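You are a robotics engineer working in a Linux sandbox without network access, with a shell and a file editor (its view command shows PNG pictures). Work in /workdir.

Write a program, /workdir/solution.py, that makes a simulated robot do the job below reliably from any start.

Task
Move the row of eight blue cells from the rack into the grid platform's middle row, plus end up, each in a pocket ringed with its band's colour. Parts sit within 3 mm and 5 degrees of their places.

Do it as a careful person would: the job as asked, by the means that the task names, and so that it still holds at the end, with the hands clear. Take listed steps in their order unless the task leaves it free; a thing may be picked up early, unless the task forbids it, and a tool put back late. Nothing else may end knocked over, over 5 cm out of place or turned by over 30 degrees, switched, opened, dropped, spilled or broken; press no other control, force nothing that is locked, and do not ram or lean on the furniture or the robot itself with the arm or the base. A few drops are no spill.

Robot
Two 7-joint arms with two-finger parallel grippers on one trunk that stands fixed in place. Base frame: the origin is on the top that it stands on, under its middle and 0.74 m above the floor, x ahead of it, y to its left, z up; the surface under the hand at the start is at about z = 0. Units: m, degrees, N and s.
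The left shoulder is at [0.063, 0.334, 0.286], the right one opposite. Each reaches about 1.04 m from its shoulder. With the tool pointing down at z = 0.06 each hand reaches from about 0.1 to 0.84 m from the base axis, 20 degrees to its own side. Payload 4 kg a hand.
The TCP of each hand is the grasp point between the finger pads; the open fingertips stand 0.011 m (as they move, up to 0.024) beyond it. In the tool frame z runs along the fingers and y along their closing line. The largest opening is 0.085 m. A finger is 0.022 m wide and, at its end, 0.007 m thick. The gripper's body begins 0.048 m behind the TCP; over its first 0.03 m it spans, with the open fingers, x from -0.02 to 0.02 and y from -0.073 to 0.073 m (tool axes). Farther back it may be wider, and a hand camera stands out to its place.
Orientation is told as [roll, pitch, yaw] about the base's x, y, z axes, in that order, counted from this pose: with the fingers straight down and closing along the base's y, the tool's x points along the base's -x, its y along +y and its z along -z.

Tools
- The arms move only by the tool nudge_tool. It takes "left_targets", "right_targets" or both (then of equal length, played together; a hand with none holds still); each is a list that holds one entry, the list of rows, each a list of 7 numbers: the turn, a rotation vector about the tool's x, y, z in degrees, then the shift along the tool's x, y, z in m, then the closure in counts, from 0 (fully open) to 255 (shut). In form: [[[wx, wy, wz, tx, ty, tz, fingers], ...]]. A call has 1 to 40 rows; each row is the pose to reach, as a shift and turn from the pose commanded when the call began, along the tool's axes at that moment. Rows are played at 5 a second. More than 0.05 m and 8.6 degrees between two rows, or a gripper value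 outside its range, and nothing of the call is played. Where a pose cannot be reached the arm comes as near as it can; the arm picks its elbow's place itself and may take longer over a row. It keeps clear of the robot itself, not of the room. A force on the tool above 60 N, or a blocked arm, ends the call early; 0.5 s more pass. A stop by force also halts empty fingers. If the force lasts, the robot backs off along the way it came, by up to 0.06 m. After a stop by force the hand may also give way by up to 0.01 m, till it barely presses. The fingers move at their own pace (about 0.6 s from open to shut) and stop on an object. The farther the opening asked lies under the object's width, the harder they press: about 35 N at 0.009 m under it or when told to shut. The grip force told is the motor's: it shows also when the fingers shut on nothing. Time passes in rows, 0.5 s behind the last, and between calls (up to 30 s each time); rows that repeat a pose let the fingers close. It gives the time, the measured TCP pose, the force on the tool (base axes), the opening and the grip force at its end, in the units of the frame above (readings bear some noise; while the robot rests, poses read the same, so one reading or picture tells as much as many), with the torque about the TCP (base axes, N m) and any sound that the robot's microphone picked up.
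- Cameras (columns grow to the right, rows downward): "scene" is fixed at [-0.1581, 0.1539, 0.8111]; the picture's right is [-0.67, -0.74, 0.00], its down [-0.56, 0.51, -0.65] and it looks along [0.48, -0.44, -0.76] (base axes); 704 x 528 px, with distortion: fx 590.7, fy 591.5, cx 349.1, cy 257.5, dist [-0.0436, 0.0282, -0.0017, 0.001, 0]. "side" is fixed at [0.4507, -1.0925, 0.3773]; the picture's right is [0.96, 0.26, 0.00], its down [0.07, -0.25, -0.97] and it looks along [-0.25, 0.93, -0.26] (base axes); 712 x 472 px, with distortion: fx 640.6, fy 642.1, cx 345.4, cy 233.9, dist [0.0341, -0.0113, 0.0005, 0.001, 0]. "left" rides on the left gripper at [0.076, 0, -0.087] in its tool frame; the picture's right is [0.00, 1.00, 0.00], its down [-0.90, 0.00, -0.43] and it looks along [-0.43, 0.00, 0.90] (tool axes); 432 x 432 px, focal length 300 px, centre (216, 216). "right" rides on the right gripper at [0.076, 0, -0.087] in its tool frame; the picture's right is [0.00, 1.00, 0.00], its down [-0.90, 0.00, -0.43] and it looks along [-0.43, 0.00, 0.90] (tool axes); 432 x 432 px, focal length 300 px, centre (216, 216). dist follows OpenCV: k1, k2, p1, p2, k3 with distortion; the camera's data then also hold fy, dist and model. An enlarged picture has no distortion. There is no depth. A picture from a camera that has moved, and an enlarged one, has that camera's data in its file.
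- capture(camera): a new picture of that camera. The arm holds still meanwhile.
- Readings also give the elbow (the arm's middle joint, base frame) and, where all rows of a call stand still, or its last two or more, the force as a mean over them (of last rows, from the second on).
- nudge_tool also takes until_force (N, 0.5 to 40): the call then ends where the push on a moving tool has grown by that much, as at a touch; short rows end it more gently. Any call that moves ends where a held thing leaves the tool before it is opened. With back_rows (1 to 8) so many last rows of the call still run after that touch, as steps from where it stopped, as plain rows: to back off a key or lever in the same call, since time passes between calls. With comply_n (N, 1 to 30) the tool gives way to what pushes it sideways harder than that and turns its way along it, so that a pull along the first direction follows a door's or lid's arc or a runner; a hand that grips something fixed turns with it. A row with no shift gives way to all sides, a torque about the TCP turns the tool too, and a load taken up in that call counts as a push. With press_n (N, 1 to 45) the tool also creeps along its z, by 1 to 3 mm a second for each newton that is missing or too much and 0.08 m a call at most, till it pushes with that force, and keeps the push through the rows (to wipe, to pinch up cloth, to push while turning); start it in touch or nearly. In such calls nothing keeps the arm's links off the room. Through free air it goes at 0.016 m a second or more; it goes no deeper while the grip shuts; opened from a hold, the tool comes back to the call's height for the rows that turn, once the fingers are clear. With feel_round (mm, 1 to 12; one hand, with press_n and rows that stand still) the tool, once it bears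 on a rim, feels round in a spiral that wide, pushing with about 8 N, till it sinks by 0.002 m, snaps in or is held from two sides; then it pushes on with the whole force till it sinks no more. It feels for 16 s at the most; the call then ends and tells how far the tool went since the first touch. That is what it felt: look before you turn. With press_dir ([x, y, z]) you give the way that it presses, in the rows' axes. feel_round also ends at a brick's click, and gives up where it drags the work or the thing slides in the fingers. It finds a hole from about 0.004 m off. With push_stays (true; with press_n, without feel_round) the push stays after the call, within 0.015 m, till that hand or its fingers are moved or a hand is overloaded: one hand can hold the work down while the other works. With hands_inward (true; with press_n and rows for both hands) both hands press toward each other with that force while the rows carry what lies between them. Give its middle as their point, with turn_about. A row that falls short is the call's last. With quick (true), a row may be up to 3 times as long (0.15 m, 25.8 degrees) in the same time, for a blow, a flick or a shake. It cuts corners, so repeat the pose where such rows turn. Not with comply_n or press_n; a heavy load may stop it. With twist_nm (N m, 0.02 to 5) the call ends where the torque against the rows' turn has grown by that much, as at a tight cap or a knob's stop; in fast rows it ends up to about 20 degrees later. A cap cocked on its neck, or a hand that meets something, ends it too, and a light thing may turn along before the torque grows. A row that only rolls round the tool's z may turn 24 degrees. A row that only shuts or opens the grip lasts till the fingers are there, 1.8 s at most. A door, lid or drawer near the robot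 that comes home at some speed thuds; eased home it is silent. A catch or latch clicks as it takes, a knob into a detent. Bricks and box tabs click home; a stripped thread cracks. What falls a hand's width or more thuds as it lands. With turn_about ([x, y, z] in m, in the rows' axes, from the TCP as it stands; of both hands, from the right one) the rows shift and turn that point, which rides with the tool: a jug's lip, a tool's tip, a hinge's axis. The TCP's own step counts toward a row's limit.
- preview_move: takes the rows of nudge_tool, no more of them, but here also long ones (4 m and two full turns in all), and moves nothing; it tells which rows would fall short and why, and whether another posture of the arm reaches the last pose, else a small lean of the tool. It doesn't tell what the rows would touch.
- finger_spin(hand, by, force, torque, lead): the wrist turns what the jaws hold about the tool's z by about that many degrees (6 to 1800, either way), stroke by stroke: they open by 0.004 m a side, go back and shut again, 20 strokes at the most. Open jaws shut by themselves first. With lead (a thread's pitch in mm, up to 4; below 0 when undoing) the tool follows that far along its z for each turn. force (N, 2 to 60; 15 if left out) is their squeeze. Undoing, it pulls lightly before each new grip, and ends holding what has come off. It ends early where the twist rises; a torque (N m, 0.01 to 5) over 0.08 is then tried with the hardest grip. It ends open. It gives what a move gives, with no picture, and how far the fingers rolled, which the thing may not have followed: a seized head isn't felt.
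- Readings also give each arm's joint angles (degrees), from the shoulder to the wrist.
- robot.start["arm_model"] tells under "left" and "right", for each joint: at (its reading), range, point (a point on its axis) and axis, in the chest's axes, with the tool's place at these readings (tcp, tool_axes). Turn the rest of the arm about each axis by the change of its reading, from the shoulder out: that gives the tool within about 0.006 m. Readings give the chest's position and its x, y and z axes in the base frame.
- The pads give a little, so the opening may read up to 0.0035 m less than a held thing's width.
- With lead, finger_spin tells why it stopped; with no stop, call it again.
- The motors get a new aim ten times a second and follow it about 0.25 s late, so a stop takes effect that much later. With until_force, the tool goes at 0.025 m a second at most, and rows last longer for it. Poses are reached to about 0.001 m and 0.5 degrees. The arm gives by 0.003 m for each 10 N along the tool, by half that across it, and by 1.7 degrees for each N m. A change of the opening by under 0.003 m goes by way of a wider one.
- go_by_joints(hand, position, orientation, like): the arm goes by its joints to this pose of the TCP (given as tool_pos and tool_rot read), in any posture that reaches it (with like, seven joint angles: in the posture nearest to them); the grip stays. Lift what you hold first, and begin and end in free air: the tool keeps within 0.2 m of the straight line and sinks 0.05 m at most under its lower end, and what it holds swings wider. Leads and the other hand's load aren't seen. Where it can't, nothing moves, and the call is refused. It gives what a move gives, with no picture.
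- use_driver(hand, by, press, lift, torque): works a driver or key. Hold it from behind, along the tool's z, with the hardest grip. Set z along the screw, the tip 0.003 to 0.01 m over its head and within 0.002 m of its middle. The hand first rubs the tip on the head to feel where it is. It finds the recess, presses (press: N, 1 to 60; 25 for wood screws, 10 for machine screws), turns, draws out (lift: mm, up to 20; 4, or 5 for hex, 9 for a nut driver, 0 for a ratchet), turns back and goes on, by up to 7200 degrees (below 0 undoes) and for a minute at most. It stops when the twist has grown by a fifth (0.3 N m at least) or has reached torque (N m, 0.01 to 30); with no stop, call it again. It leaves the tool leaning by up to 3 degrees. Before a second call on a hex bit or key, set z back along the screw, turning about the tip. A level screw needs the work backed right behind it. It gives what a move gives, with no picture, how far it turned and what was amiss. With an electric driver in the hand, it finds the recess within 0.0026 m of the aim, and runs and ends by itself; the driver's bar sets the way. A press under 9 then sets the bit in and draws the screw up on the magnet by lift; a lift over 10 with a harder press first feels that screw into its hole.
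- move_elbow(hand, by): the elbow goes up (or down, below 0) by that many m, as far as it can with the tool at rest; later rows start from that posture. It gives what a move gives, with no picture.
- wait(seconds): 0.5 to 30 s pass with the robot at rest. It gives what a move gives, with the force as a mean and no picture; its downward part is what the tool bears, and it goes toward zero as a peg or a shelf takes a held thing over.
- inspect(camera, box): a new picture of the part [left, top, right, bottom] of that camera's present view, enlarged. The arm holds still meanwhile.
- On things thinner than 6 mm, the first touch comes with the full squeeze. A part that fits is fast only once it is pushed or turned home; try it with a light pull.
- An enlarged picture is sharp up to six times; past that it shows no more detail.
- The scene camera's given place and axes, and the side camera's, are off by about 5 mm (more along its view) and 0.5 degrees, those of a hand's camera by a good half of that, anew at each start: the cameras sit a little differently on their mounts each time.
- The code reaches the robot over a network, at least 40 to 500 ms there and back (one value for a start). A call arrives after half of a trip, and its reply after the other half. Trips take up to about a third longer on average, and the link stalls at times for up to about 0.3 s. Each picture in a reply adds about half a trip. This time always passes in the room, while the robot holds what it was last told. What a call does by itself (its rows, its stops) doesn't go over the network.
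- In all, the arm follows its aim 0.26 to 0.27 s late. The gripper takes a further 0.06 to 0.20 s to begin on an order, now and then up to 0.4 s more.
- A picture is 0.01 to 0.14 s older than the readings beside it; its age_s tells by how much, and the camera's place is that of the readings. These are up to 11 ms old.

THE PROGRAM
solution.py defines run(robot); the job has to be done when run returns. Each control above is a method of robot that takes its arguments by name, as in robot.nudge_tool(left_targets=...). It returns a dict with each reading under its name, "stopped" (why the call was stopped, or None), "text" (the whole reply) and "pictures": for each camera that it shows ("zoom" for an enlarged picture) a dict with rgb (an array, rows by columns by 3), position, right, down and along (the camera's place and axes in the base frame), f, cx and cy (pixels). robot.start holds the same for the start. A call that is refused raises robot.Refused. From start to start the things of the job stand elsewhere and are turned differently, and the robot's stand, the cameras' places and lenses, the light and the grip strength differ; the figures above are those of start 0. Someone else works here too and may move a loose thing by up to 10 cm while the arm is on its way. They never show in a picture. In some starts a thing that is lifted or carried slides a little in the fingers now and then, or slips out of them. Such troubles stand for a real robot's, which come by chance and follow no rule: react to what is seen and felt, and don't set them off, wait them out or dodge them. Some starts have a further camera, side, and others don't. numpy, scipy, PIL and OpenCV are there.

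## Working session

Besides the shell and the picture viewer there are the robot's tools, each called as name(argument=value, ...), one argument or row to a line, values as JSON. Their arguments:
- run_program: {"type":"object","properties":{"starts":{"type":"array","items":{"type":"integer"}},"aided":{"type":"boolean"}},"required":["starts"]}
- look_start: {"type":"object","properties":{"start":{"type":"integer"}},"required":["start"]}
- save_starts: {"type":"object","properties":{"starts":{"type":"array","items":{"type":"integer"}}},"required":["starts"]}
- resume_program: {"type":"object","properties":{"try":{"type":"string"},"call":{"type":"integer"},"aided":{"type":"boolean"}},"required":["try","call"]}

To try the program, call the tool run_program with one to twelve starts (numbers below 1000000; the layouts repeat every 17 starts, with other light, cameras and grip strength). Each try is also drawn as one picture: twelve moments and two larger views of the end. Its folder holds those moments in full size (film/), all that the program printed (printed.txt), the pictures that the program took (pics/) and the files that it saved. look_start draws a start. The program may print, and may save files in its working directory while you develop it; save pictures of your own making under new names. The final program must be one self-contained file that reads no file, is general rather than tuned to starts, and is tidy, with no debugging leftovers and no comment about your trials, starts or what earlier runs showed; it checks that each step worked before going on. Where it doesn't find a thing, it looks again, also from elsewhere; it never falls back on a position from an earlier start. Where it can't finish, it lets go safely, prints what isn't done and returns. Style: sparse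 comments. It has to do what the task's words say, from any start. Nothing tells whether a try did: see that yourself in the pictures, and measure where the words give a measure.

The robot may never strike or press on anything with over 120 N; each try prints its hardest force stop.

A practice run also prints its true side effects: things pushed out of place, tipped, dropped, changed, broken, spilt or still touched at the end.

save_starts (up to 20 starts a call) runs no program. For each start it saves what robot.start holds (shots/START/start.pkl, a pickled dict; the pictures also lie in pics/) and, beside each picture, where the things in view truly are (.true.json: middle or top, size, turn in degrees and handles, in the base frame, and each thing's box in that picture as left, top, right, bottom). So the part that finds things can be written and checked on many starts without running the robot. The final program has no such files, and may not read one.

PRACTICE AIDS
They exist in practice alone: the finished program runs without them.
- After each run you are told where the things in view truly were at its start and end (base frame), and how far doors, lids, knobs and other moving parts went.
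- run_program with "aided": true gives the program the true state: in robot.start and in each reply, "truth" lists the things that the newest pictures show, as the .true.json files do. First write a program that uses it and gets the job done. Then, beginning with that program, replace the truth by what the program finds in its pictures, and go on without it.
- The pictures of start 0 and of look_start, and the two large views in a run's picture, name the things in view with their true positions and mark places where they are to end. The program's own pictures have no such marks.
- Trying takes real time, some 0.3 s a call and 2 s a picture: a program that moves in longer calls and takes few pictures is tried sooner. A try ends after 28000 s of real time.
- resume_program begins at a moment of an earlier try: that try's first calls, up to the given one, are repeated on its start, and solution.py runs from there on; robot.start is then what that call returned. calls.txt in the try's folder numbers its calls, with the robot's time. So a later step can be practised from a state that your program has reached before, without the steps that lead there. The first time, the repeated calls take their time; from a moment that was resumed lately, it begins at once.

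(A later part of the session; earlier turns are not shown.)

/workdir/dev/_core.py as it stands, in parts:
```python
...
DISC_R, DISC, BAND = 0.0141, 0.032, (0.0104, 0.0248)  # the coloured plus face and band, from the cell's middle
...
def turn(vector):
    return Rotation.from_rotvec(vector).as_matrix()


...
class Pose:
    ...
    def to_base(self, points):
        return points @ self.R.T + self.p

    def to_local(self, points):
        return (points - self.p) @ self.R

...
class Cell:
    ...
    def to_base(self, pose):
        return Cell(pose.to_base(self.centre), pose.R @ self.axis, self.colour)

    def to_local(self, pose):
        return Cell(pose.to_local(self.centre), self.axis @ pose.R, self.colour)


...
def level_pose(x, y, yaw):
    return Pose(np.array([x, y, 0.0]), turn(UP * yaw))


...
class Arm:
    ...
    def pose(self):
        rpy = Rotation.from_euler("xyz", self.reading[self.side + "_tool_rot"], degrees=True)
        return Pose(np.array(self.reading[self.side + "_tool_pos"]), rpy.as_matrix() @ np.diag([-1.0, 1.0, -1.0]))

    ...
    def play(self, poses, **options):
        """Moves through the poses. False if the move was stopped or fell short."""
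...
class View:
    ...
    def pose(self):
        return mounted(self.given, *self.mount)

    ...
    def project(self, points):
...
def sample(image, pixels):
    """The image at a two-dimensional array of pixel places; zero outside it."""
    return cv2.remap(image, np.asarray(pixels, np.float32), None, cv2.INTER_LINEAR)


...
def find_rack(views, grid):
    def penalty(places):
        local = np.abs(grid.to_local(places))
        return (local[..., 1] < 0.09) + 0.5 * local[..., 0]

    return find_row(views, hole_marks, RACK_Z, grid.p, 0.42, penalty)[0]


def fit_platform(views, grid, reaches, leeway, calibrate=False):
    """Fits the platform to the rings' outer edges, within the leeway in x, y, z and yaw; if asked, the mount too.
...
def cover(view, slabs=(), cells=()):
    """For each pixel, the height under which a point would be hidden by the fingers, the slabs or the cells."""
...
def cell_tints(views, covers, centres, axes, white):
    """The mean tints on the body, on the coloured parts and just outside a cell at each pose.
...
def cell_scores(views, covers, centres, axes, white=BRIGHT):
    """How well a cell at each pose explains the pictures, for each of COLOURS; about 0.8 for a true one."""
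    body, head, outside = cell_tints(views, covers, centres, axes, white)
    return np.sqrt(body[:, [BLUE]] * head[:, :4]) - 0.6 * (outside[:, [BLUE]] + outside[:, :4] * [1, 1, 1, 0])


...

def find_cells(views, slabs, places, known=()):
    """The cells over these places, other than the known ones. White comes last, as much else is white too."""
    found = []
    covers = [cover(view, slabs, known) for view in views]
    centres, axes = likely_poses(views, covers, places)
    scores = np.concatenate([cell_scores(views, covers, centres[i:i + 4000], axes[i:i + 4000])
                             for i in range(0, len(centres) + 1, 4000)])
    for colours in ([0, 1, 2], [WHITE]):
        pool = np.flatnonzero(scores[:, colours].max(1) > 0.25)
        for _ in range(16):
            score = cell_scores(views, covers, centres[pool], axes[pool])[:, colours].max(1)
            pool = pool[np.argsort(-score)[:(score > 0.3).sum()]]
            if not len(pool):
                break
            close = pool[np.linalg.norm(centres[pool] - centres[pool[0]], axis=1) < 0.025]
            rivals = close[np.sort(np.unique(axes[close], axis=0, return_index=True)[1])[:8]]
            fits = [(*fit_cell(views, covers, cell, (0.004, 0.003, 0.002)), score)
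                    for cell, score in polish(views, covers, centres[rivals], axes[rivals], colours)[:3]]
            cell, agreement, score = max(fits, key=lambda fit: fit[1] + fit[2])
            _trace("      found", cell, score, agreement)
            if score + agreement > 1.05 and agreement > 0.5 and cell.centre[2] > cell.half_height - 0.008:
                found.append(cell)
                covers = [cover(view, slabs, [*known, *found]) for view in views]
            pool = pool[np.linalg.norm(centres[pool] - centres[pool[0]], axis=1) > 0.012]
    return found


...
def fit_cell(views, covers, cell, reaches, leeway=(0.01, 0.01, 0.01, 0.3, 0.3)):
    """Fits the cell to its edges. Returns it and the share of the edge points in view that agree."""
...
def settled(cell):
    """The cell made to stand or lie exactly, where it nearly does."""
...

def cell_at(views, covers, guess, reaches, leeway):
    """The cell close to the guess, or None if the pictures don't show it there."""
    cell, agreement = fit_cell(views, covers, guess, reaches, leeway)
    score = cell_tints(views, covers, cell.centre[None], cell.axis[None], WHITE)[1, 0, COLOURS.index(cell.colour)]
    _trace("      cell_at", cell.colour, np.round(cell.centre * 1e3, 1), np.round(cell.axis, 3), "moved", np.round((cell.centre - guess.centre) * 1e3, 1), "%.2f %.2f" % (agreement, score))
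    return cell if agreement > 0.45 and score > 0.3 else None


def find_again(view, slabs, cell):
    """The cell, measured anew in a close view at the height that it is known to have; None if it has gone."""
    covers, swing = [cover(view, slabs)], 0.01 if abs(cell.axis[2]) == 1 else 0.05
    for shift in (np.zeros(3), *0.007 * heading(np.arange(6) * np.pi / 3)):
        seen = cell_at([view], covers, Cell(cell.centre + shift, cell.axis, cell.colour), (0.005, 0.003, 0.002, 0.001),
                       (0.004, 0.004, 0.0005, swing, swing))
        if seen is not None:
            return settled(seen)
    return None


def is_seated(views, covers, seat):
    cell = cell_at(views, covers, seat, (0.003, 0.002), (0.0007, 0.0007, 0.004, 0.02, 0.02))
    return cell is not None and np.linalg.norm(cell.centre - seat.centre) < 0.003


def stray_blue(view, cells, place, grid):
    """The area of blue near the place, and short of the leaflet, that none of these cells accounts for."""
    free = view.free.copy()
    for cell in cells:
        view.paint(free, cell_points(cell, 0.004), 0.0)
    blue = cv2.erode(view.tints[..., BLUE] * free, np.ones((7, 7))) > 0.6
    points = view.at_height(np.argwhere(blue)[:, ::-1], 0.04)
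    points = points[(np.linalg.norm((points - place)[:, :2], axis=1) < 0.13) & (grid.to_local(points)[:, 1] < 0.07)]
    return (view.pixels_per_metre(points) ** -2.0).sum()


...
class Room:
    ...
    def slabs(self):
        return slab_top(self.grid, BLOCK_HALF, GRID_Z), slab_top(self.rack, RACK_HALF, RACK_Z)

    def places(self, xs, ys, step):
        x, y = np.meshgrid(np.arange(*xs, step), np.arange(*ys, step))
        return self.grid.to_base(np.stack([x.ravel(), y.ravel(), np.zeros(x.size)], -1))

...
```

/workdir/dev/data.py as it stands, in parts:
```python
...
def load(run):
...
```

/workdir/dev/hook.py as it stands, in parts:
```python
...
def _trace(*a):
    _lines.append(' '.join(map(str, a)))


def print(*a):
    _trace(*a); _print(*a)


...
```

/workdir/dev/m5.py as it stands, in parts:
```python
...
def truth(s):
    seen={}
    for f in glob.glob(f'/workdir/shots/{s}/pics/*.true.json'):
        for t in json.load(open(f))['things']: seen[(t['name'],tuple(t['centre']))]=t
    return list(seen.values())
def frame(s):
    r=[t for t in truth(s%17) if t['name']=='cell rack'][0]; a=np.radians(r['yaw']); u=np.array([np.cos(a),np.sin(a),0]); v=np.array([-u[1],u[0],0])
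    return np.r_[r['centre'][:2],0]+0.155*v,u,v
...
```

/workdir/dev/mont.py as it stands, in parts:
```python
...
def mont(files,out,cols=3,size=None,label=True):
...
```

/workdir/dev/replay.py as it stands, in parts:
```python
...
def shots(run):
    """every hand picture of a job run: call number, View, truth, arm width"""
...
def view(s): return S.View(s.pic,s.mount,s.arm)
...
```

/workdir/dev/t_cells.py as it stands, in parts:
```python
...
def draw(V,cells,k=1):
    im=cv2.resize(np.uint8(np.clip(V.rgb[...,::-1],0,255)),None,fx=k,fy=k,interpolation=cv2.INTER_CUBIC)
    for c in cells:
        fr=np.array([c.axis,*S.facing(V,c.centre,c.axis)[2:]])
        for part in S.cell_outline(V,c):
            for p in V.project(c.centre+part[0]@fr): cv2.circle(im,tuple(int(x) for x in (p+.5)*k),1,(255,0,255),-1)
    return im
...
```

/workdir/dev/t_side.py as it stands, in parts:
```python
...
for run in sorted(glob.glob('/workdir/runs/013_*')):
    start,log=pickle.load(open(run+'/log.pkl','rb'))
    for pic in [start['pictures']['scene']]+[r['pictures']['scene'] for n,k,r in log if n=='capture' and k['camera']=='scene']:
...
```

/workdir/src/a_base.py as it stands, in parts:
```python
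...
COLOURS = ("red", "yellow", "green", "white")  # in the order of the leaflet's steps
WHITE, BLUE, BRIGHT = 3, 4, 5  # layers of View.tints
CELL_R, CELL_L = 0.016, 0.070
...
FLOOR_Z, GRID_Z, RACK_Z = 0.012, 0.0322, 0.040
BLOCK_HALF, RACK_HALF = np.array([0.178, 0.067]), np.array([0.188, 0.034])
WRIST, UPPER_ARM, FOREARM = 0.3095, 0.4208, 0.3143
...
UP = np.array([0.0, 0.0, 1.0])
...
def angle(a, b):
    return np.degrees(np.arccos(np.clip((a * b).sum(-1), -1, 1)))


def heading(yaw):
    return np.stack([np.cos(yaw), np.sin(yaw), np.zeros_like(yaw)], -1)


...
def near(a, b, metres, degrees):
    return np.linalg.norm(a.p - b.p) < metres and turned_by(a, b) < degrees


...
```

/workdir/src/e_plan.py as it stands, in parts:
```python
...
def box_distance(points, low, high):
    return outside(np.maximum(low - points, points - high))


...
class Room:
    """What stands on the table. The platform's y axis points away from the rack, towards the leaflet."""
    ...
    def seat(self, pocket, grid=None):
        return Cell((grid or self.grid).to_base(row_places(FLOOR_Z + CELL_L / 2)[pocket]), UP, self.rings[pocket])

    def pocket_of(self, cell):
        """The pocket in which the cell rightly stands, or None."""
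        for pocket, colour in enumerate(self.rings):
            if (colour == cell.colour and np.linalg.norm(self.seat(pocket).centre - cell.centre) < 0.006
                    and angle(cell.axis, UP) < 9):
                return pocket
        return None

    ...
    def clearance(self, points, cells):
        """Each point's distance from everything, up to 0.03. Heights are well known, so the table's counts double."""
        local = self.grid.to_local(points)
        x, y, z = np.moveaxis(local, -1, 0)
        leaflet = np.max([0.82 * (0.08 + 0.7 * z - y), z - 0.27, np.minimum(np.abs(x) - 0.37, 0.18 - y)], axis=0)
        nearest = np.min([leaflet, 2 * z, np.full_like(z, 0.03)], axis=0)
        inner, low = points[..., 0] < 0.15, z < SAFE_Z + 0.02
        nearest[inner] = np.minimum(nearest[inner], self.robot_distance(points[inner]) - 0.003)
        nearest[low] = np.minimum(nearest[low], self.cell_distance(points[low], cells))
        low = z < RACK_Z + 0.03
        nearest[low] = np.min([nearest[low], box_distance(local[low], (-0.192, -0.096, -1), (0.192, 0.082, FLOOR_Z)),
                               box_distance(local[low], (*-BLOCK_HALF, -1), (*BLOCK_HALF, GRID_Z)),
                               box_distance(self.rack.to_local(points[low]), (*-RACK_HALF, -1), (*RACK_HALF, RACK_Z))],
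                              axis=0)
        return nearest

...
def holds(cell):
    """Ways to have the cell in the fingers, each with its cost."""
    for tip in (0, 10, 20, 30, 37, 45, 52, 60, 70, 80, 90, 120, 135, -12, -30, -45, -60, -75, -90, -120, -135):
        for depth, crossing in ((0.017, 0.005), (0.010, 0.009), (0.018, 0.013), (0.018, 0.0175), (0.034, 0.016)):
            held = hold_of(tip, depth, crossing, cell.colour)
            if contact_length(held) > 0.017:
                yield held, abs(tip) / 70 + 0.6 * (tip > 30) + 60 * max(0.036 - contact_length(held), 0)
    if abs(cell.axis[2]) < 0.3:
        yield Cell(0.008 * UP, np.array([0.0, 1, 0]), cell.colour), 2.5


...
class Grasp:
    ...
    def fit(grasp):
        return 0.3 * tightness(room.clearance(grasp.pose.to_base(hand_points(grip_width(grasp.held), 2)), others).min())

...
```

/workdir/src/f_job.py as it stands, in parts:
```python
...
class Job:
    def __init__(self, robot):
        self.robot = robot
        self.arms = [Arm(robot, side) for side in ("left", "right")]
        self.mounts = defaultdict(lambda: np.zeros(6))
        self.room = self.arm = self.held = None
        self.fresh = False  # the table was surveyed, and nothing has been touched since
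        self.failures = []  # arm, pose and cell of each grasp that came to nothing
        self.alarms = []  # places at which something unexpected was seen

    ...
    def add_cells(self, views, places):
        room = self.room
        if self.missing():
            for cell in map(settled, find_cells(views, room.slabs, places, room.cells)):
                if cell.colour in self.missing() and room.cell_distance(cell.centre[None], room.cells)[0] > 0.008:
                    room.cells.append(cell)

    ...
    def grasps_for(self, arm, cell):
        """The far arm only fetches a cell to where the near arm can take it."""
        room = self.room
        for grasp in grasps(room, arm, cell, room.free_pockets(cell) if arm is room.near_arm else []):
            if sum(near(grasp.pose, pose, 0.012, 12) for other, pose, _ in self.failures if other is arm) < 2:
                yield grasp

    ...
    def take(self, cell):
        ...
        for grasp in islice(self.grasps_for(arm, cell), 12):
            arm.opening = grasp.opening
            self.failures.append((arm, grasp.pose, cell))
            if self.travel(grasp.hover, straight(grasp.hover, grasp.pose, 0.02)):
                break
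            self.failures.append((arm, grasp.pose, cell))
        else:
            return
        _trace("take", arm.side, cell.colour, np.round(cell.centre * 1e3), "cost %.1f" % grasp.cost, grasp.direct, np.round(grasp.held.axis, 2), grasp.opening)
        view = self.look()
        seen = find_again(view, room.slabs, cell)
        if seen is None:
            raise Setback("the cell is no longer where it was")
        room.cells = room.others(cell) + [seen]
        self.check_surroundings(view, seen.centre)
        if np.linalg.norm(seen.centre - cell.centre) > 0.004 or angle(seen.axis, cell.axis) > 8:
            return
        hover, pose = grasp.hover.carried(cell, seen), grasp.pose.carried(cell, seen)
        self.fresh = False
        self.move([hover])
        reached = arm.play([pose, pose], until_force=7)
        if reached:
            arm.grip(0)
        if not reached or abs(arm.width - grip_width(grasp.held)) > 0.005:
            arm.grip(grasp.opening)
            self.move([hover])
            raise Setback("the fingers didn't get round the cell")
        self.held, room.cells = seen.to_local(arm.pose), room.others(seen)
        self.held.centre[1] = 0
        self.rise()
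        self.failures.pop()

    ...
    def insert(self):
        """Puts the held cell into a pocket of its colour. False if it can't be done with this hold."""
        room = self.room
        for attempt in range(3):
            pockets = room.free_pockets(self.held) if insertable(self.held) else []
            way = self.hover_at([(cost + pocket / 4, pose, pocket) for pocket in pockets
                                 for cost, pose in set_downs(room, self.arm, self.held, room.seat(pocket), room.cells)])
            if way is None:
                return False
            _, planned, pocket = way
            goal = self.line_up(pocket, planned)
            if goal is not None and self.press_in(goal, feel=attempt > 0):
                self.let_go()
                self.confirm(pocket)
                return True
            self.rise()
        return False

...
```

View /workdir/view/b.png

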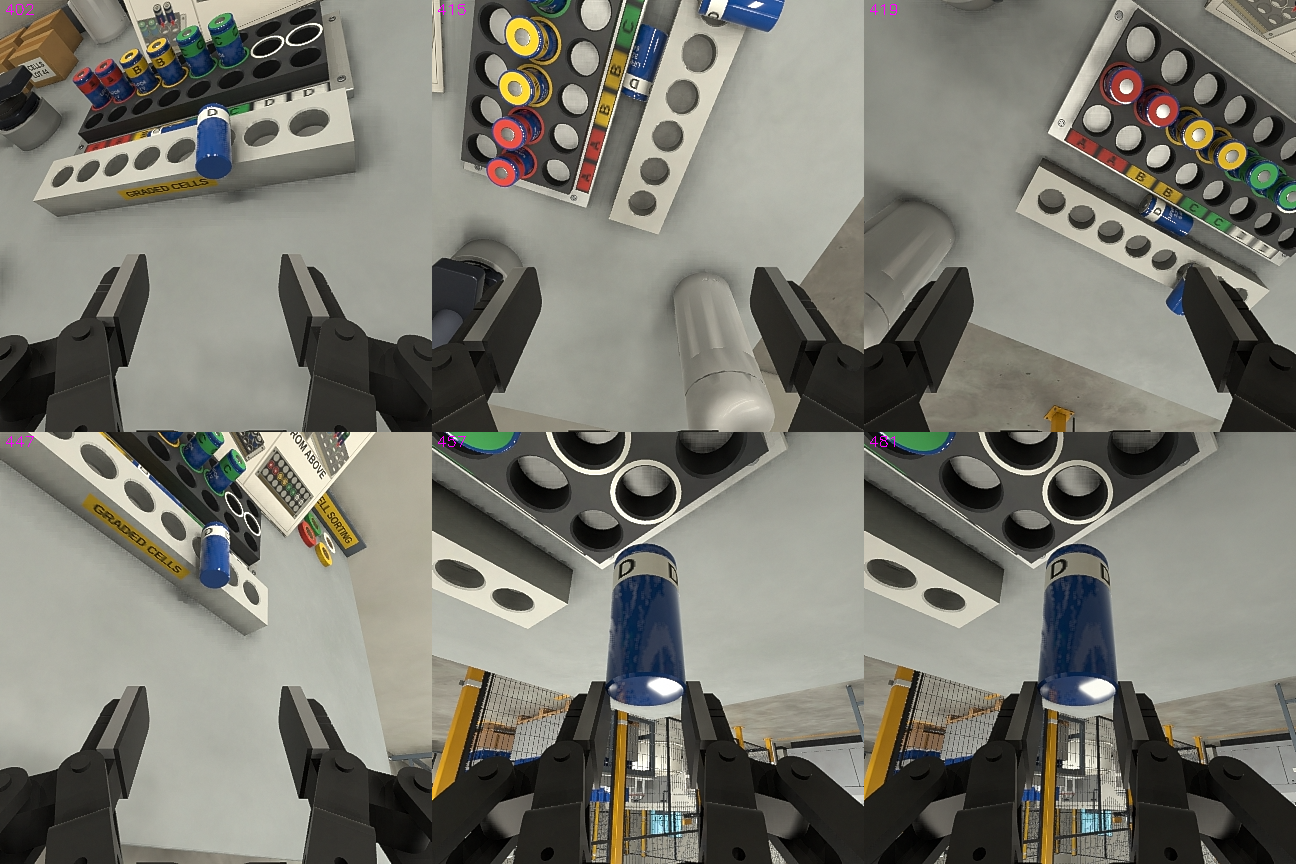

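View /workdir/view/c.png

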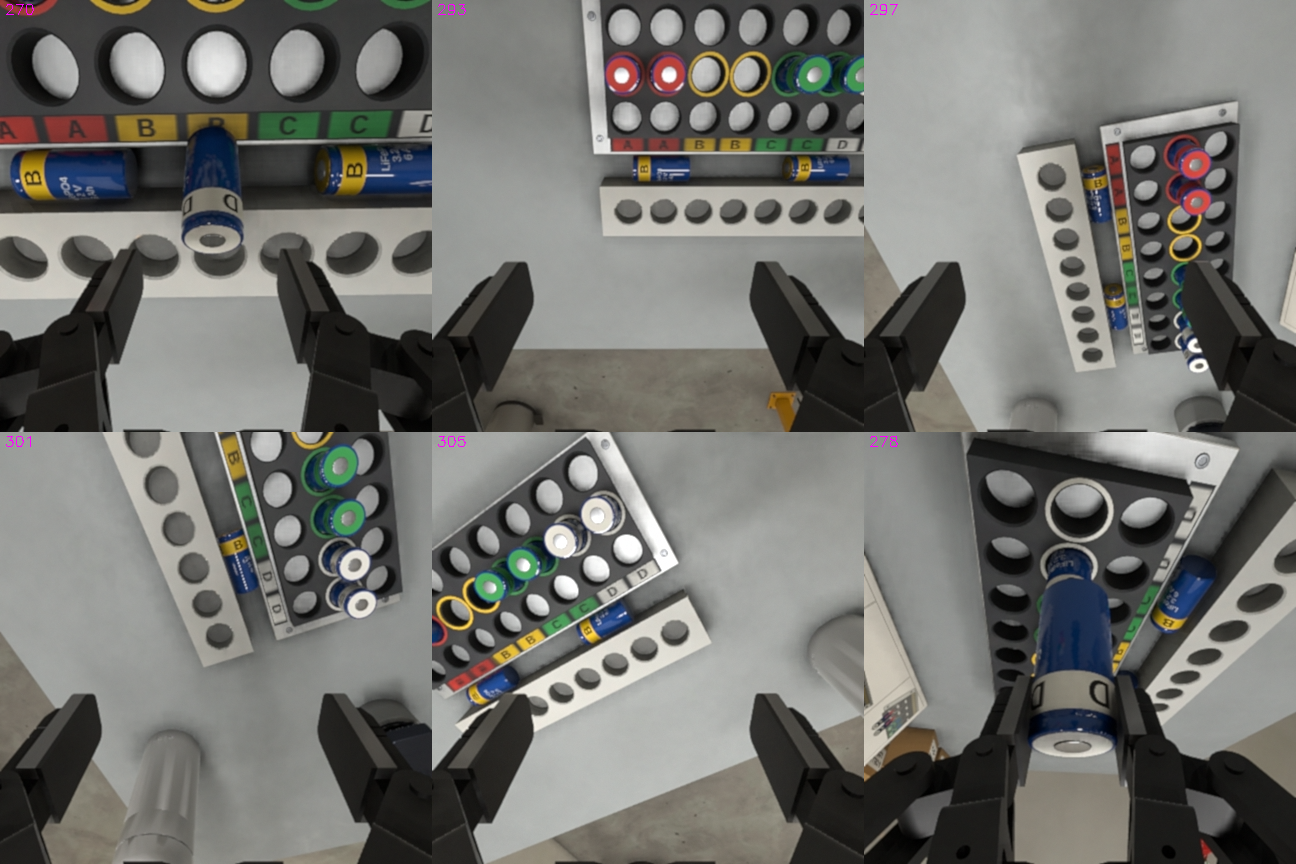

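View /workdir/view/a.png

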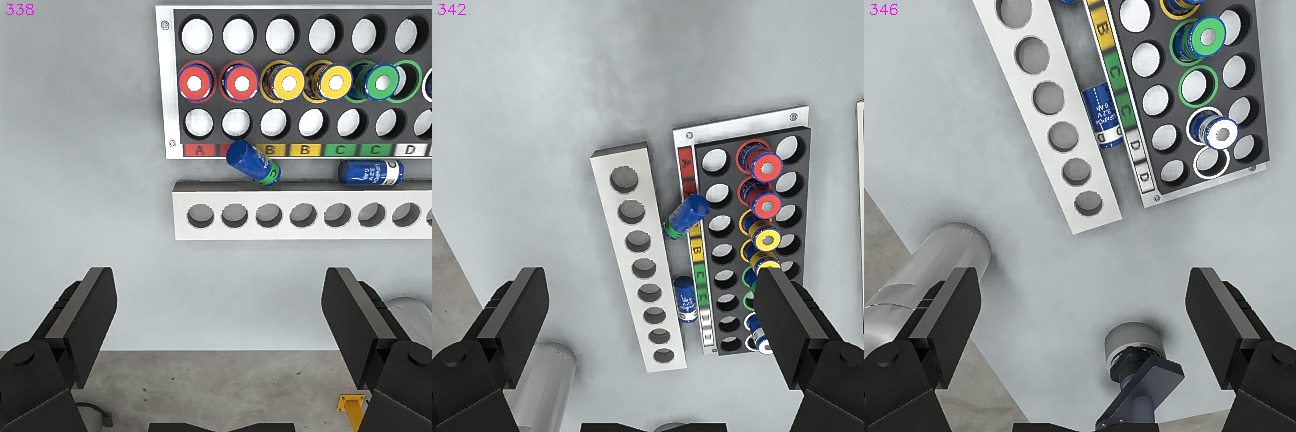

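```bash
cd /workdir/dev && cat > t_groove.py <<'EOF'
from replay import *
run='/workdir/runs/014_start10'; sh=shots(run); K=list(sh); o,u,v=frame(10)
g=S.level_pose(*o[:2],np.arctan2(u[1],u[0]))
if g.R[:,1]@v<0: g=S.Pose(g.p,g.R@S.turn(S.UP*np.pi))
V=[view(sh[k]) for k in (293,297,301,305)]; g,n=S.fit_platform(V,g,S.ROUGH,S.SLIGHT); print(n,g.p-o)
ims=[]
for k in (270,293,297,301,305,278):
    W=view(sh[k]); print(k,np.round(g.to_local(W.pose.p)*1e3))
    X,Y=np.meshgrid(np.arange(-.21,.21,.00033),np.arange(-.05,-.135,-.00033)); 
    im=S.sample(W.rgb,W.project(g.to_base(np.stack([X,Y,0*X+.012],-1)))); im=np.uint8(np.clip(im[...,::-1],0,255)).copy()
    for y in (-.06,-.07,-.08,-.09,-.1,-.11,-.12):
        r=int((-.05-y)/.00033)
        for x in range(0,1270,160): cv2.line(im,(x,r),(x+8,r),(255,0,255))
        cv2.putText(im,str(int(round(y*1e3))),(10,r+4),0,.4,(255,0,255))
    ims.append(im)
cv2.imwrite('/workdir/view/a.png',np.vstack([ims[i] for i in (0,1,3,4)]))
EOF
python3 t_groove.py
```

```text
467 [ 0. -0.  0.]
270 [-23. -42. 201.]
293 [-130.    1.  380.]
297 [-259. -104.  382.]
301 [  14. -112.  380.]
305 [199. -15. 379.]
278 [257.  18. 209.]
```

View /workdir/view/a.png

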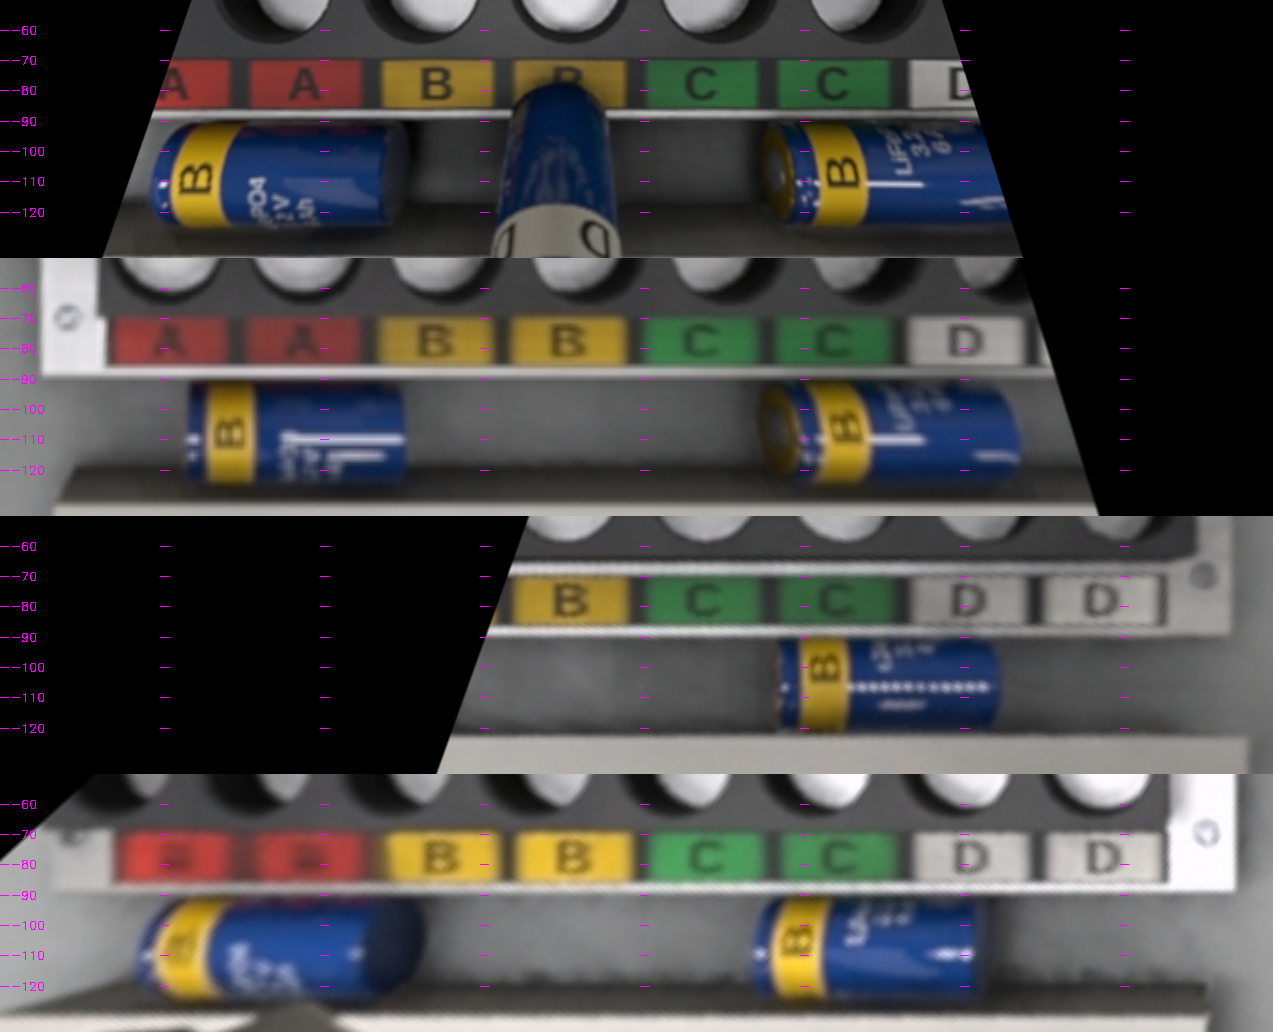

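```bash
cd /workdir && for f in runs/*/trace.txt; do grep -B3 "slipped" $f | grep -E "nudge . [0-9]+ " | grep -v "nudge . 1 " | awk -v r=$f '{print substr(r,6,14), $1,$2,$3,$4, $7,$8,$9}'; done; cd dev && cat > t_w.py <<'EOF'
from replay import *
run='/workdir/runs/014_start8'; sh=shots(run)
for k in (402,447,457):
    print(k,[(t['name'][:5],t['centre'],t.get('tilt'),t.get('turn')) for t in sh[k].truth if t['name'][0]=='w'], sh[k].arm.pose.p)
print(sh[402].truth[0])
EOF
python3 t_w.py; grep -A12 "take right yellow \[ 353" ../runs/014_start8/trace.txt | cut -c1-250 | head -34
```

```text
009_start15/tr #289 nudge r 18 [0.5769, -0.2395, 0.1653]
010_start15/tr #169 nudge r 3 t 303.4 [0.4151,
010_start15/tr #171 nudge r 4 [0.415, -0.0903, 0.1815]
012_start220/t #87 nudge l 4 [0.1992, 0.1145, 0.1685]
012_start220/t #207 nudge l 4 [0.474, 0.2572, 0.1692]
012_start220/t #259 nudge l 4 [0.2145, 0.2466, 0.1762]
013_start8/tra #426 nudge r 4 [0.2419, -0.1772, 0.1688]
014_start10/tr #182 nudge l 3 [0.493, 0.0686, 0.1694]
014_start8/tra #186 nudge r 4 [0.2751, -0.2658, 0.1671]
402 [('white', [0.343, -0.131, 0.016], 90, None), ('white', [0.42, -0.196, 0.056], 90, None)] [ 0.48 -0.37  0.13]
447 [('white', [0.343, -0.131, 0.016], 90, None), ('white', [0.42, -0.196, 0.056], 90, None)] [ 0.36 -0.43  0.15]
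457 [('white', [0.343, -0.131, 0.016], 90, None), ('white', [0.503, -0.024, 0.124], 176, None)] [ 0.5  -0.02  0.18]
{'name': 'green-banded cell', 'centre': [0.372, -0.025, 0.047], 'size': [0.032, 0.032, 0.07], 'yaw': -81.0, 'tilt': 0, 'foot_top_z': [0.012, 0.083]}
take right yellow [ 353. -106.   36.] cost 10.6 False [0. 1. 0.] 0.085
   #265 wait r  {'seconds': 0.5} t 527.8 [0.3529, -0.1004, 0.1193] [50.9, 44.1, -6.4, 91.7, 24.4, 78.8, 20.7] 0.0849 [1.2, -0.7, 0.6] 
   #266 capture {'camera': 'right'} 
      cell_at yellow [ 352.4 -104.8   36.2] [ 0.999 -0.035 -0.026] moved [-0.6  0.8  0.4] 0.73 0.80
      stray 0
   #267 nudge r 2  t 529.7 [0.3528, -0.1005, 0.1182] [50.5, 44.6, -6.2, 91.0, 23.5, 79.3, 20.1] 0.0849 [0.3, 0.3, -0.3] 
   #268 nudge r 3 {'until_force': 7} t 533.9 [0.3534, -0.0988, 0.0438] [51.6, 52.5, -4.4, 91.7, 24.1, 71.1, 17.5] 0.0849 [-0.2, 0.1, -0.1] {'stopped': "stopped in row 3 (right hand): the force on the tool changed by as much as was asked; the commande
   #269 nudge r 1  t 534.9 [0.3533, -0.0988, 0.0439] [51.7, 52.5, -4.4, 91.8, 24.1, 71.1, 17.5] 0.0849 [-0.1, -0.9, 0.4] 
   #270 nudge r 3  t 536.4 [0.3527, -0.0991, 0.1182] [51.1, 44.6, -5.4, 90.8, 23.1, 79.3, 20.6] 0.0849 [-0.2, 0.4, 0.0] 
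Looking again: the fingers didn't get round the cell
   #271 wait r  {'seconds': 2} t 539.2 [0.3525, -0.0994, 0.1186] [51.1, 44.5, -5.4, 90.9, 23.1, 79.2, 20.6] 0.0849 [-0.4, -0.6, -0.2] 
   #272 nudge r 2  t 540.5 [0.3525, -0.0994, 0.1186] [51.1, 44.5, -5.4, 90.9, 23.1, 79.2, 20.6] 0.0849 [0.8, 0.6, 0.0] 
   #273 preview_move  {'every row is in reach': ''}
--
take right yellow [ 353. -106.   36.] cost 10.6 False [0. 1. 0.] 0.085
   #291 wait r  {'seconds': 0.5} t 579.0 [0.3513, -0.0996, 0.1181] [56.9, 43.7, 2.8, 92.3, 19.6, 76.5, 25.9] 0.0849 [0.2, 0.2, 0.4] 
   #292 capture {'camera': 'right'} 
      cell_at yellow [ 352.3 -104.7   36.3] [ 0.999 -0.04  -0.024] moved [-0.6  0.9  0.4] 0.76 0.80
      stray 0
   #293 nudge r 2  t 580.9 [0.353, -0.0993, 0.118] [56.1, 44.2, 3.1, 91.0, 18.5, 77.5, 25.3] 0.0849 [0.2, -0.6, -0.2] 
   #294 nudge r 3 {'until_force': 7} t 585.0 [0.3511, -0.1025, 0.0405] [55.9, 52.2, 3.0, 92.9, 18.9, 68.3, 21.7] 0.0849 [0.2, 0.0, 0.4] 
   #295 nudge r 1  t 587.0 [0.3511, -0.1022, 0.0408] [56.0, 52.1, 3.0, 92.9, 18.9, 68.3, 21.7] 0.0714 [-0.3, -0.2, -0.1] 
   #296 nudge r 4  t 588.6 [0.3532, -0.1004, 0.1331] [56.1, 42.8, 3.4, 90.4, 18.2, 79.4, 25.9] 0.0714 [0.0, 1.2, -1.0] 
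   #297 preview_move  {'every row is in reach': ''}
   #298 nudge r 14  t 593.1 [0.6496, -0.2627, 0.1327] [14.7, 47.4, 17.3, 68.2, -14.1, 66.4, 3.0] 0.0714 [-0.3, 0.5, -2.0] 
   #299 wait r  {'seconds': 0.5} t 594.5 [0.6492, -0.2624, 0.1328] [14.7, 47.3, 17.3, 68.2, -14.1, 66.5, 3.0] 0.0714 [0.4, 0.2, -2.1] 
   #300 capture {'camera': 'right'} 
```

```bash
cd /workdir/dev && cat > t_w.py <<'EOF'
from replay import *
def gridof(s,V):
    o,u,v=frame(s%17); g=S.level_pose(*o[:2],np.arctan2(u[1],u[0]))
    if g.R[:,1]@v<0: g=S.Pose(g.p,g.R@S.turn(S.UP*np.pi))
    return S.fit_platform(V,g,S.ROUGH,S.SLIGHT)[0]
if __name__=='__main__':
    run='/workdir/runs/014_start8'; sh=shots(run); g=gridof(8,[view(sh[k]) for k in (408,412,415,419)]); sl=slabs(types.SimpleNamespace(grid=g))
    V=[view(sh[k]) for k in (408,412,415,419)]; F=[c for c in S.find_cells(V,sl,places(g)) if c.colour=='white' and c.centre[2]>.05]
    c=F[0]; print(c)
    m=S.Cell(c.centre+(S.BAND[0]-.035)*c.axis,-c.axis,'white')
    for ks in ((408,412,415,419),(429,433,437,441),(402,),(447,)):
        V=[view(sh[k]) for k in ks]; C=[S.cover(v,sl) for v in V]
        for x in (c,m):
            f,a=S.fit_cell(V,C,x,(.004,.003,.002)); t=S.cell_tints(V,C,f.centre[None],f.axis[None],S.BRIGHT)
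            print(ks,np.round(f.centre*1e3),f.axis,'agree %.2f score %.2f'%(a,S.cell_scores(V,C,f.centre[None],f.axis[None])[0,3]),'body %.2f head %.2f out %.2f'%(t[0,0,4],t[1,0,3],t[2,0,4]))
EOF
python3 t_w.py
```

```text
Cell(centre=array([ 0.42, -0.22,  0.05]), axis=array([ 0.13, -0.99,  0.01]), colour='white')
(408, 412, 415, 419) [ 423. -218.   55.] [ 0.13 -0.99  0.02] agree 0.66 score 0.83 body 0.73 head 0.93 out 0.00
(408, 412, 415, 419) [ 420. -193.   55.] [-0.13  0.99 -0.04] agree 0.85 score 0.72 body 0.96 head 0.64 out 0.12
(429, 433, 437, 441) [ 423. -218.   55.] [ 0.14 -0.99  0.02] agree 0.65 score 0.83 body 0.73 head 0.94 out 0.00
(429, 433, 437, 441) [ 420. -192.   56.] [-0.13  0.99 -0.03] agree 0.83 score 0.74 body 0.96 head 0.71 out 0.14
(402,) [ 420. -211.   48.] [ 0.11 -0.99 -0.11] agree 0.44 score -0.06 body 0.81 head 0.00 out 0.10
(402,) [ 419. -189.   53.] [-0.08  0.99  0.07] agree 0.87 score 0.77 body 0.93 head 0.64 out 0.00
(447,) [ 426. -211.   51.] [ 0.2  -0.98 -0.02] agree 0.40 score 0.00 body 0.89 head 0.00 out 0.00
(447,) [ 421. -188.   53.] [-0.2   0.98  0.04] agree 0.87 score 0.79 body 0.92 head 0.75 out 0.08
```

```bash
cd /workdir && python3 - <<'EOF'
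def sub(p,a,b):
    s=open(p).read(); assert s.count(a)==1,(p,a,s.count(a)); open(p,'w').write(s.replace(a,b))
sub('src/a_base.py','BLOCK_HALF, RACK_HALF = np.array([0.178, 0.067]), np.array([0.188, 0.034])','PLATE_HALF, BLOCK_HALF, RACK_HALF = np.array([[0.197, 0.089], [0.178, 0.067], [0.188, 0.034]])')
sub('src/e_plan.py','box_distance(local[low], (-0.192, -0.096, -1), (0.192, 0.082, FLOOR_Z))','box_distance(local[low], (*-PLATE_HALF, -1), (*PLATE_HALF, FLOOR_Z))')
sub('src/e_plan.py','(0.018, 0.0175), (0.034, 0.016)):','(0.018, 0.0175), (0.034, 0.016),\n                                (0.052, 0.016)):')
sub('src/e_plan.py','''    if abs(cell.axis[2]) < 0.3:
        yield Cell(0.008 * UP, np.array([0.0, 1, 0]), cell.colour), 2.5
''','''    if abs(cell.axis[2]) < 0.7:
        for crossing in (0.008, 0.014):
            yield Cell(crossing * UP, np.array([0.0, 1, 0]), cell.colour), 1.7 + 100 * crossing
''')
sub('src/d_cells.py','''def find_cells(''','''def mirrored(cell):
    """The cell end for end about its long blue part. On a pale ground, a white cell is easily taken for that."""
    return Cell(cell.centre + (BAND[0] - CELL_L / 2) * cell.axis, -cell.axis, cell.colour)


def find_cells(''')
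sub('src/d_cells.py','''            cell, agreement, score = max(fits, key=lambda fit: fit[1] + fit[2])
''','''            cell, agreement, score = max(fits, key=lambda fit: fit[1] + fit[2])
            other, rival_agreement = fit_cell(views, covers, mirrored(cell), (0.004, 0.003, 0.002))
            if rival_agreement > agreement + 0.03:
                cell, agreement = other, rival_agreement
''')
s=open('src/d_cells.py').read()
old=s[s.index('def cell_at('):s.index('def stray_blue')]
new='''def cell_at(views, covers, guess, reaches, leeway):
    """The cell close to the guess, and the share of its edges that agree; none do if it has another colour."""
    cell, agreement = fit_cell(views, covers, guess, reaches, leeway)
    tint = cell_tints(views, covers, cell.centre[None], cell.axis[None], WHITE)[1, 0, COLOURS.index(cell.colour)]
    return cell, agreement * (tint > 0.3)


def find_again(view, slabs, cell):
    """The cell, measured anew in a close view at the height that it is known to have; None if it has gone."""
    covers, swing = [cover(view, slabs)], 0.01 if abs(cell.axis[2]) == 1 else 0.05
    beside = [Cell(cell.centre + 0.007 * way, cell.axis, cell.colour) for way in heading(np.arange(6) * np.pi / 3)]
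    fits = [cell_at([view], covers, guess, (0.005, 0.003, 0.002, 0.001), (0.004, 0.004, 0.0005, swing, swing))
            for guess in (cell, mirrored(cell), *beside)]
    seen, agreement = max(fits, key=lambda fit: fit[1] - 6 * np.linalg.norm(fit[0].centre - cell.centre))
    _trace("      cell_at", seen.colour, np.round(seen.centre * 1e3, 1), np.round(seen.axis, 3), "moved", np.round((seen.centre - cell.centre) * 1e3, 1), "%.2f %.2f" % (fits[0][1], agreement))
    return settled(seen) if agreement > 0.45 else None


def is_seated(views, covers, seat):
    cell, agreement = cell_at(views, covers, seat, (0.003, 0.002), (0.0007, 0.0007, 0.004, 0.02, 0.02))
    _trace("      cell_at", cell.colour, "moved", np.round((cell.centre - seat.centre) * 1e3, 1), "%.2f %.2f" % (agreement, agreement))
    return agreement > 0.45 and np.linalg.norm(cell.centre - seat.centre) < 0.003


'''
open('src/d_cells.py','w').write(s.replace(old,new))
sub('src/f_job.py','''        reached = arm.play([pose, pose], until_force=7)
''','''        reached = arm.play([pose, pose], until_force=7) or near(arm.pose, pose, 0.005, 3)
''')
sub('src/f_job.py','''        self.held.centre[1] = 0
''','''        self.held.centre[1], self.attempts = 0, iter(range(3))
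''')
sub('src/f_job.py','for attempt in range(3):','for attempt in self.attempts:')
sub('src/f_job.py','''        self.failures = []''','''        self.attempts = ()  # those left to insert the held cell
        self.failures = []''')
EOF
cd dev && cat > t_mess.py <<'EOF'
from t_w import *
from itertools import islice
for run in sys.argv[1:]:
    run='/workdir/runs/'+run; s=int(run.split('start')[-1]); sh=shots(run); start=pickle.load(open(run+'/log.pkl','rb'))[0]
    T=open(run+'/trace.txt').read()
    for part in (T.split('PHASE2')[-1].split('\nrack')[0], T.split('\nrack')[-2]):
        n=[int(x) for x in re.findall(r"#(\d+) capture \{'camera': '(?:left|right)",part)]; n=[k for k in n if sh[k].arm.pose.p[2]>.25][-4:]
        V=[view(sh[k]) for k in n]; g=gridof(s,V); j=S.Job(types.SimpleNamespace(start=start)); room=j.room=S.Room(g,S.find_rack(V,g),j.arms)
        room.rings=[c for c in S.COLOURS for _ in 'ab']; C=[S.cover(v,room.slabs) for v in V]
        room.cells=[room.seat(k) for k in range(8) if S.is_seated(V,C,room.seat(k))]; j.add_cells(V,room.places((-.42,.42),(-.44,.09),.005))
        tr={tuple(t['centre']):t for k in n for t in sh[k].truth}.values(); print(run[-11:],n,len(room.cells),'of',len(tr))
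        for c in room.cells:
            if room.pocket_of(c) is not None: continue
            t=min(tr,key=lambda t:np.linalg.norm(t['centre']-c.centre)); t0=time.time(); G=list(islice(j.grasps_for(room.near_arm,c),1))
            print('  ',c.colour,np.round(g.to_local(c.centre)*1e3),'err %.0f tilt %.0f/%d'%(np.linalg.norm(t['centre']-c.centre)*1e3,S.angle(c.axis,S.UP),t['tilt']),*['cost %.1f'%x.cost+str((x.held.axis.round(2),x.held.centre.round(3),x.direct,x.opening)).replace('array','') for x in G],'%.1fs'%(time.time()-t0))
EOF
python3 t_mess.py 014_start8 014_start10 014_start14 | tr -s ' '
```

```text
/014_start8 [158, 162, 166, 170] 8 of 8
 yellow [ -76. -241. 35.] err 1 tilt 0/0 cost 0.5(([-0.34, -0. , -0.94]), ([0.01, 0. , 0.02]), True, 0.056) 0.4s
 green [ 51. -19. 48.] err 2 tilt 90/90 cost 7.4(([ 0.87, -0. , -0.5 ]), ([-0.01, 0. , 0.03]), np.False_, 0.056) 1.4s
 green [ 190. -212. 35.] err 1 tilt 0/0 cost 4.0(([-0., -0., -1.]), ([0. , 0. , 0.01]), False, 0.056) 0.8s
 yellow [ 3. -82. 36.] err 3 tilt 90/90 cost 10.6(([0., 1., 0.]), ([0. , 0. , 0.01]), False, 0.085) 2.5s
 white [ -9. -104. 16.] err 4 tilt 90/90 1.8s
 white [ 70. -169. 55.] err 4 tilt 90/90 cost 7.7(([ 1., -0., -0.]), ([-0.01, 0. , 0.02]), np.False_, 0.056) 1.6s
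/014_start8 [655, 659, 662, 666] 8 of 8
 white [ -9. -104. 16.] err 3 tilt 90/90 cost 11.2(([0., 1., 0.]), ([0. , 0. , 0.01]), False, 0.085) 2.4s
014_start10 [152, 156, 160, 164] 7 of 8
 yellow [ 78. -105. 16.] err 3 tilt 90/90 cost 12.4(([0., 1., 0.]), ([0. , 0. , 0.01]), False, 0.085) 2.4s
 green [-117. -248. 35.] err 1 tilt 0/0 cost 0.1(([-0., -0., -1.]), ([0. , 0. , 0.02]), True, 0.056) 0.6s
 yellow [-90. -45. 69.] err 1 tilt 0/0 cost 0.1(([-0., -0., -1.]), ([0. , 0. , 0.02]), True, 0.056) 0.6s
 green [-243. -187. 35.] err 1 tilt 0/0 cost 0.1(([-0., -0., -1.]), ([0. , 0. , 0.02]), True, 0.056) 0.6s
 white [ -25. -107. 43.] err 1 tilt 28/28 cost 1.3(([-0.5 , -0. , -0.87]), ([0.01, 0. , 0.03]), True, 0.056) 2.8s
014_start10 [293, 297, 301, 305] 8 of 8
 yellow [-116. -106. 16.] err 3 tilt 90/90 cost 10.7(([0., 1., 0.]), ([0. , 0. , 0.01]), False, 0.085) 1.8s
 yellow [ 78. -106. 16.] err 3 tilt 90/90 cost 11.7(([0., 1., 0.]), ([0. , 0. , 0.01]), False, 0.085) 2.7s
014_start14 [181, 185, 189, 193] 7 of 8
 green [-245. -130. 35.] err 1 tilt 0/0 cost 0.1(([-0., -0., -1.]), ([0. , 0. , 0.02]), True, 0.056) 0.7s
 yellow [-131. -108. 43.] err 1 tilt 27/26 cost 1.3(([-0.5 , -0. , -0.87]), ([0.01, 0. , 0.03]), True, 0.056) 1.8s
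 green [ 5. -109. 45.] err 65 tilt 74/90 cost 3.3(([-0.6, -0. , -0.8]), ([0.01, 0. , 0.02]), True, 0.056) 2.6s
 white [-161. -37. 59.] err 1 tilt 22/21 cost 0.4(([-0., -0., -1.]), ([0. , 0. , 0.02]), True, 0.056) 0.7s
 white [ 63. -107. 16.] err 2 tilt 90/90 1.7s
014_start14 [338, 342, 346, 350] 8 of 8
 green [-85. -92. 30.] err 4 tilt 117/119 cost 10.9(([-0.87, -0. , 0.5 ]), ([-0.02, 0. , 0.03]), np.False_, 0.047) 2.5s
 white [ 65. -106. 16.] err 3 tilt 90/90 cost 11.0(([0., 1., 0.]), ([0. , 0. , 0.01]), False, 0.085) 2.5s
```

```bash
cd /workdir/dev && cat > t_m2.py <<'EOF'
from t_w import *
run='/workdir/runs/'+sys.argv[1]; s=int(run.split('start')[-1]); sh=shots(run); start=pickle.load(open(run+'/log.pkl','rb'))[0]
n=list(map(int,sys.argv[2:])); V=[view(sh[k]) for k in n]; g=gridof(s,V); j=S.Job(types.SimpleNamespace(start=start)); room=j.room=S.Room(g,S.find_rack(V,g),j.arms)
room.rings=[c for c in S.COLOURS for _ in 'ab']; C=[S.cover(v,room.slabs) for v in V]
room.cells=[room.seat(k) for k in range(8) if S.is_seated(V,C,room.seat(k))]
S._trace=lambda *a:print(a[1].colour,np.round(g.to_local(a[1].centre)*1e3),'%.0f'%S.angle(a[1].axis,S.UP),'%.2f %.2f'%a[2:])
j.add_cells(V,room.places((-.42,.42),(-.44,.09),.005))
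for t in {tuple(t['centre']):t for k in n for t in sh[k].truth}.values(): print('T',t['name'][:6],np.round(g.to_local(np.array(t['centre']))*1e3),t['tilt'])
mont([draw(v,room.cells,1.4) for v in V],'/workdir/view/a.png',2)
EOF
python3 t_m2.py 014_start10 152 156 160 164; python3 t_m2.py 014_start14 181 185 189 193; awk '/PHASE2/{p=1} p' ../runs/014_start14/trace.txt | grep -E "capture|^rack" | head -12 | cut -c1-30 | tr '\n' ' '
```

```text
yellow [  78. -105.   15.] 91 0.93 0.71
green [-117. -248.   35.] 0 0.91 0.84
yellow [-90. -45.  69.] 1 0.84 0.80
green [-243. -187.   35.] 1 0.77 0.86
yellow [-26. -95.  21.] 131 0.68 0.35
yellow [-31. -82.  18.] 80 0.60 0.27
green [ -5. -83.  14.] 96 0.52 0.29
yellow [-48. -84.  16.] 92 0.51 0.35
yellow [  1. -23.  69.] 0 0.57 0.72
yellow [-27. -91.  36.] 101 0.43 0.29
yellow [-27. -91.  36.] 101 0.43 0.29
white [ -25. -107.   43.] 28 0.96 0.79
T green- [-242. -186.   35.] 0
T red-ba [-153.   -0.   47.] 0
T white- [  2. -23.  69.] 0
T yellow [  81. -106.   16.] 90
T white- [ -25. -106.   43.] 28
T red-ba [-110.   -0.   47.] 0
T green- [-116. -248.   35.] 0
T yellow [-89. -45.  69.] 0
green [-245. -130.   35.] 0 0.88 0.85
yellow [-131. -108.   43.] 27 0.81 0.86
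yellow [-104.  -85.   21.] 136 0.75 0.45
green [   5. -109.   45.] 74 0.59 0.73
green [ 50. -96.  13.] 107 0.71 0.44
yellow [-103.  -87.   24.] 143 0.65 0.47
green [ -80. -100.   13.] 96 0.61 0.50
green [ 50. -96.  13.] 107 0.71 0.44
green [ 20. -99.  21.] 105 0.51 0.37
green [-88. -93.  28.] 115 0.57 0.65
green [ 25. -96.  16.] 88 0.54 0.30
green [ 57. -91.  42.] 108 0.58 0.30
green [ 57. -91.  42.] 108 0.58 0.30
green [ 33. -91.  14.] 101 0.50 0.34
red [-144.  -23.   28.] 51 0.50 0.44
red [-133.  -24.   46.] 28 0.34 0.12
white [-161.  -37.   59.] 22 0.85 0.78
white [  63. -107.   12.] 92 0.72 0.63
T green- [-245. -130.   35.] 0
T red-ba [-110.   -0.   47.] 0
T white- [-161.  -36.   60.] 21
T yellow [-132. -107.   43.] 26
T white- [  63. -105.   16.] 90
T red-ba [-155.   -0.   47.] 0
T green- [-91. -92.  32.] 116
T yellow [-484.  -88.   16.] 90
   #157 capture {'camera': 'le    #161 capture {'camera': 'le    #165 capture {'camera': 'le    #169 capture {'camera': 'le    #173 capture {'camera': 'le    #177 capture {'camera': 'le    #181 capture {'camera': 'le    #185 capture {'camera': 'le    #189 capture {'camera': 'le    #193 capture {'camera': 'le rack [  -1. -157.    0.] r0 r1    #198 capture {'camera': 'le 
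```

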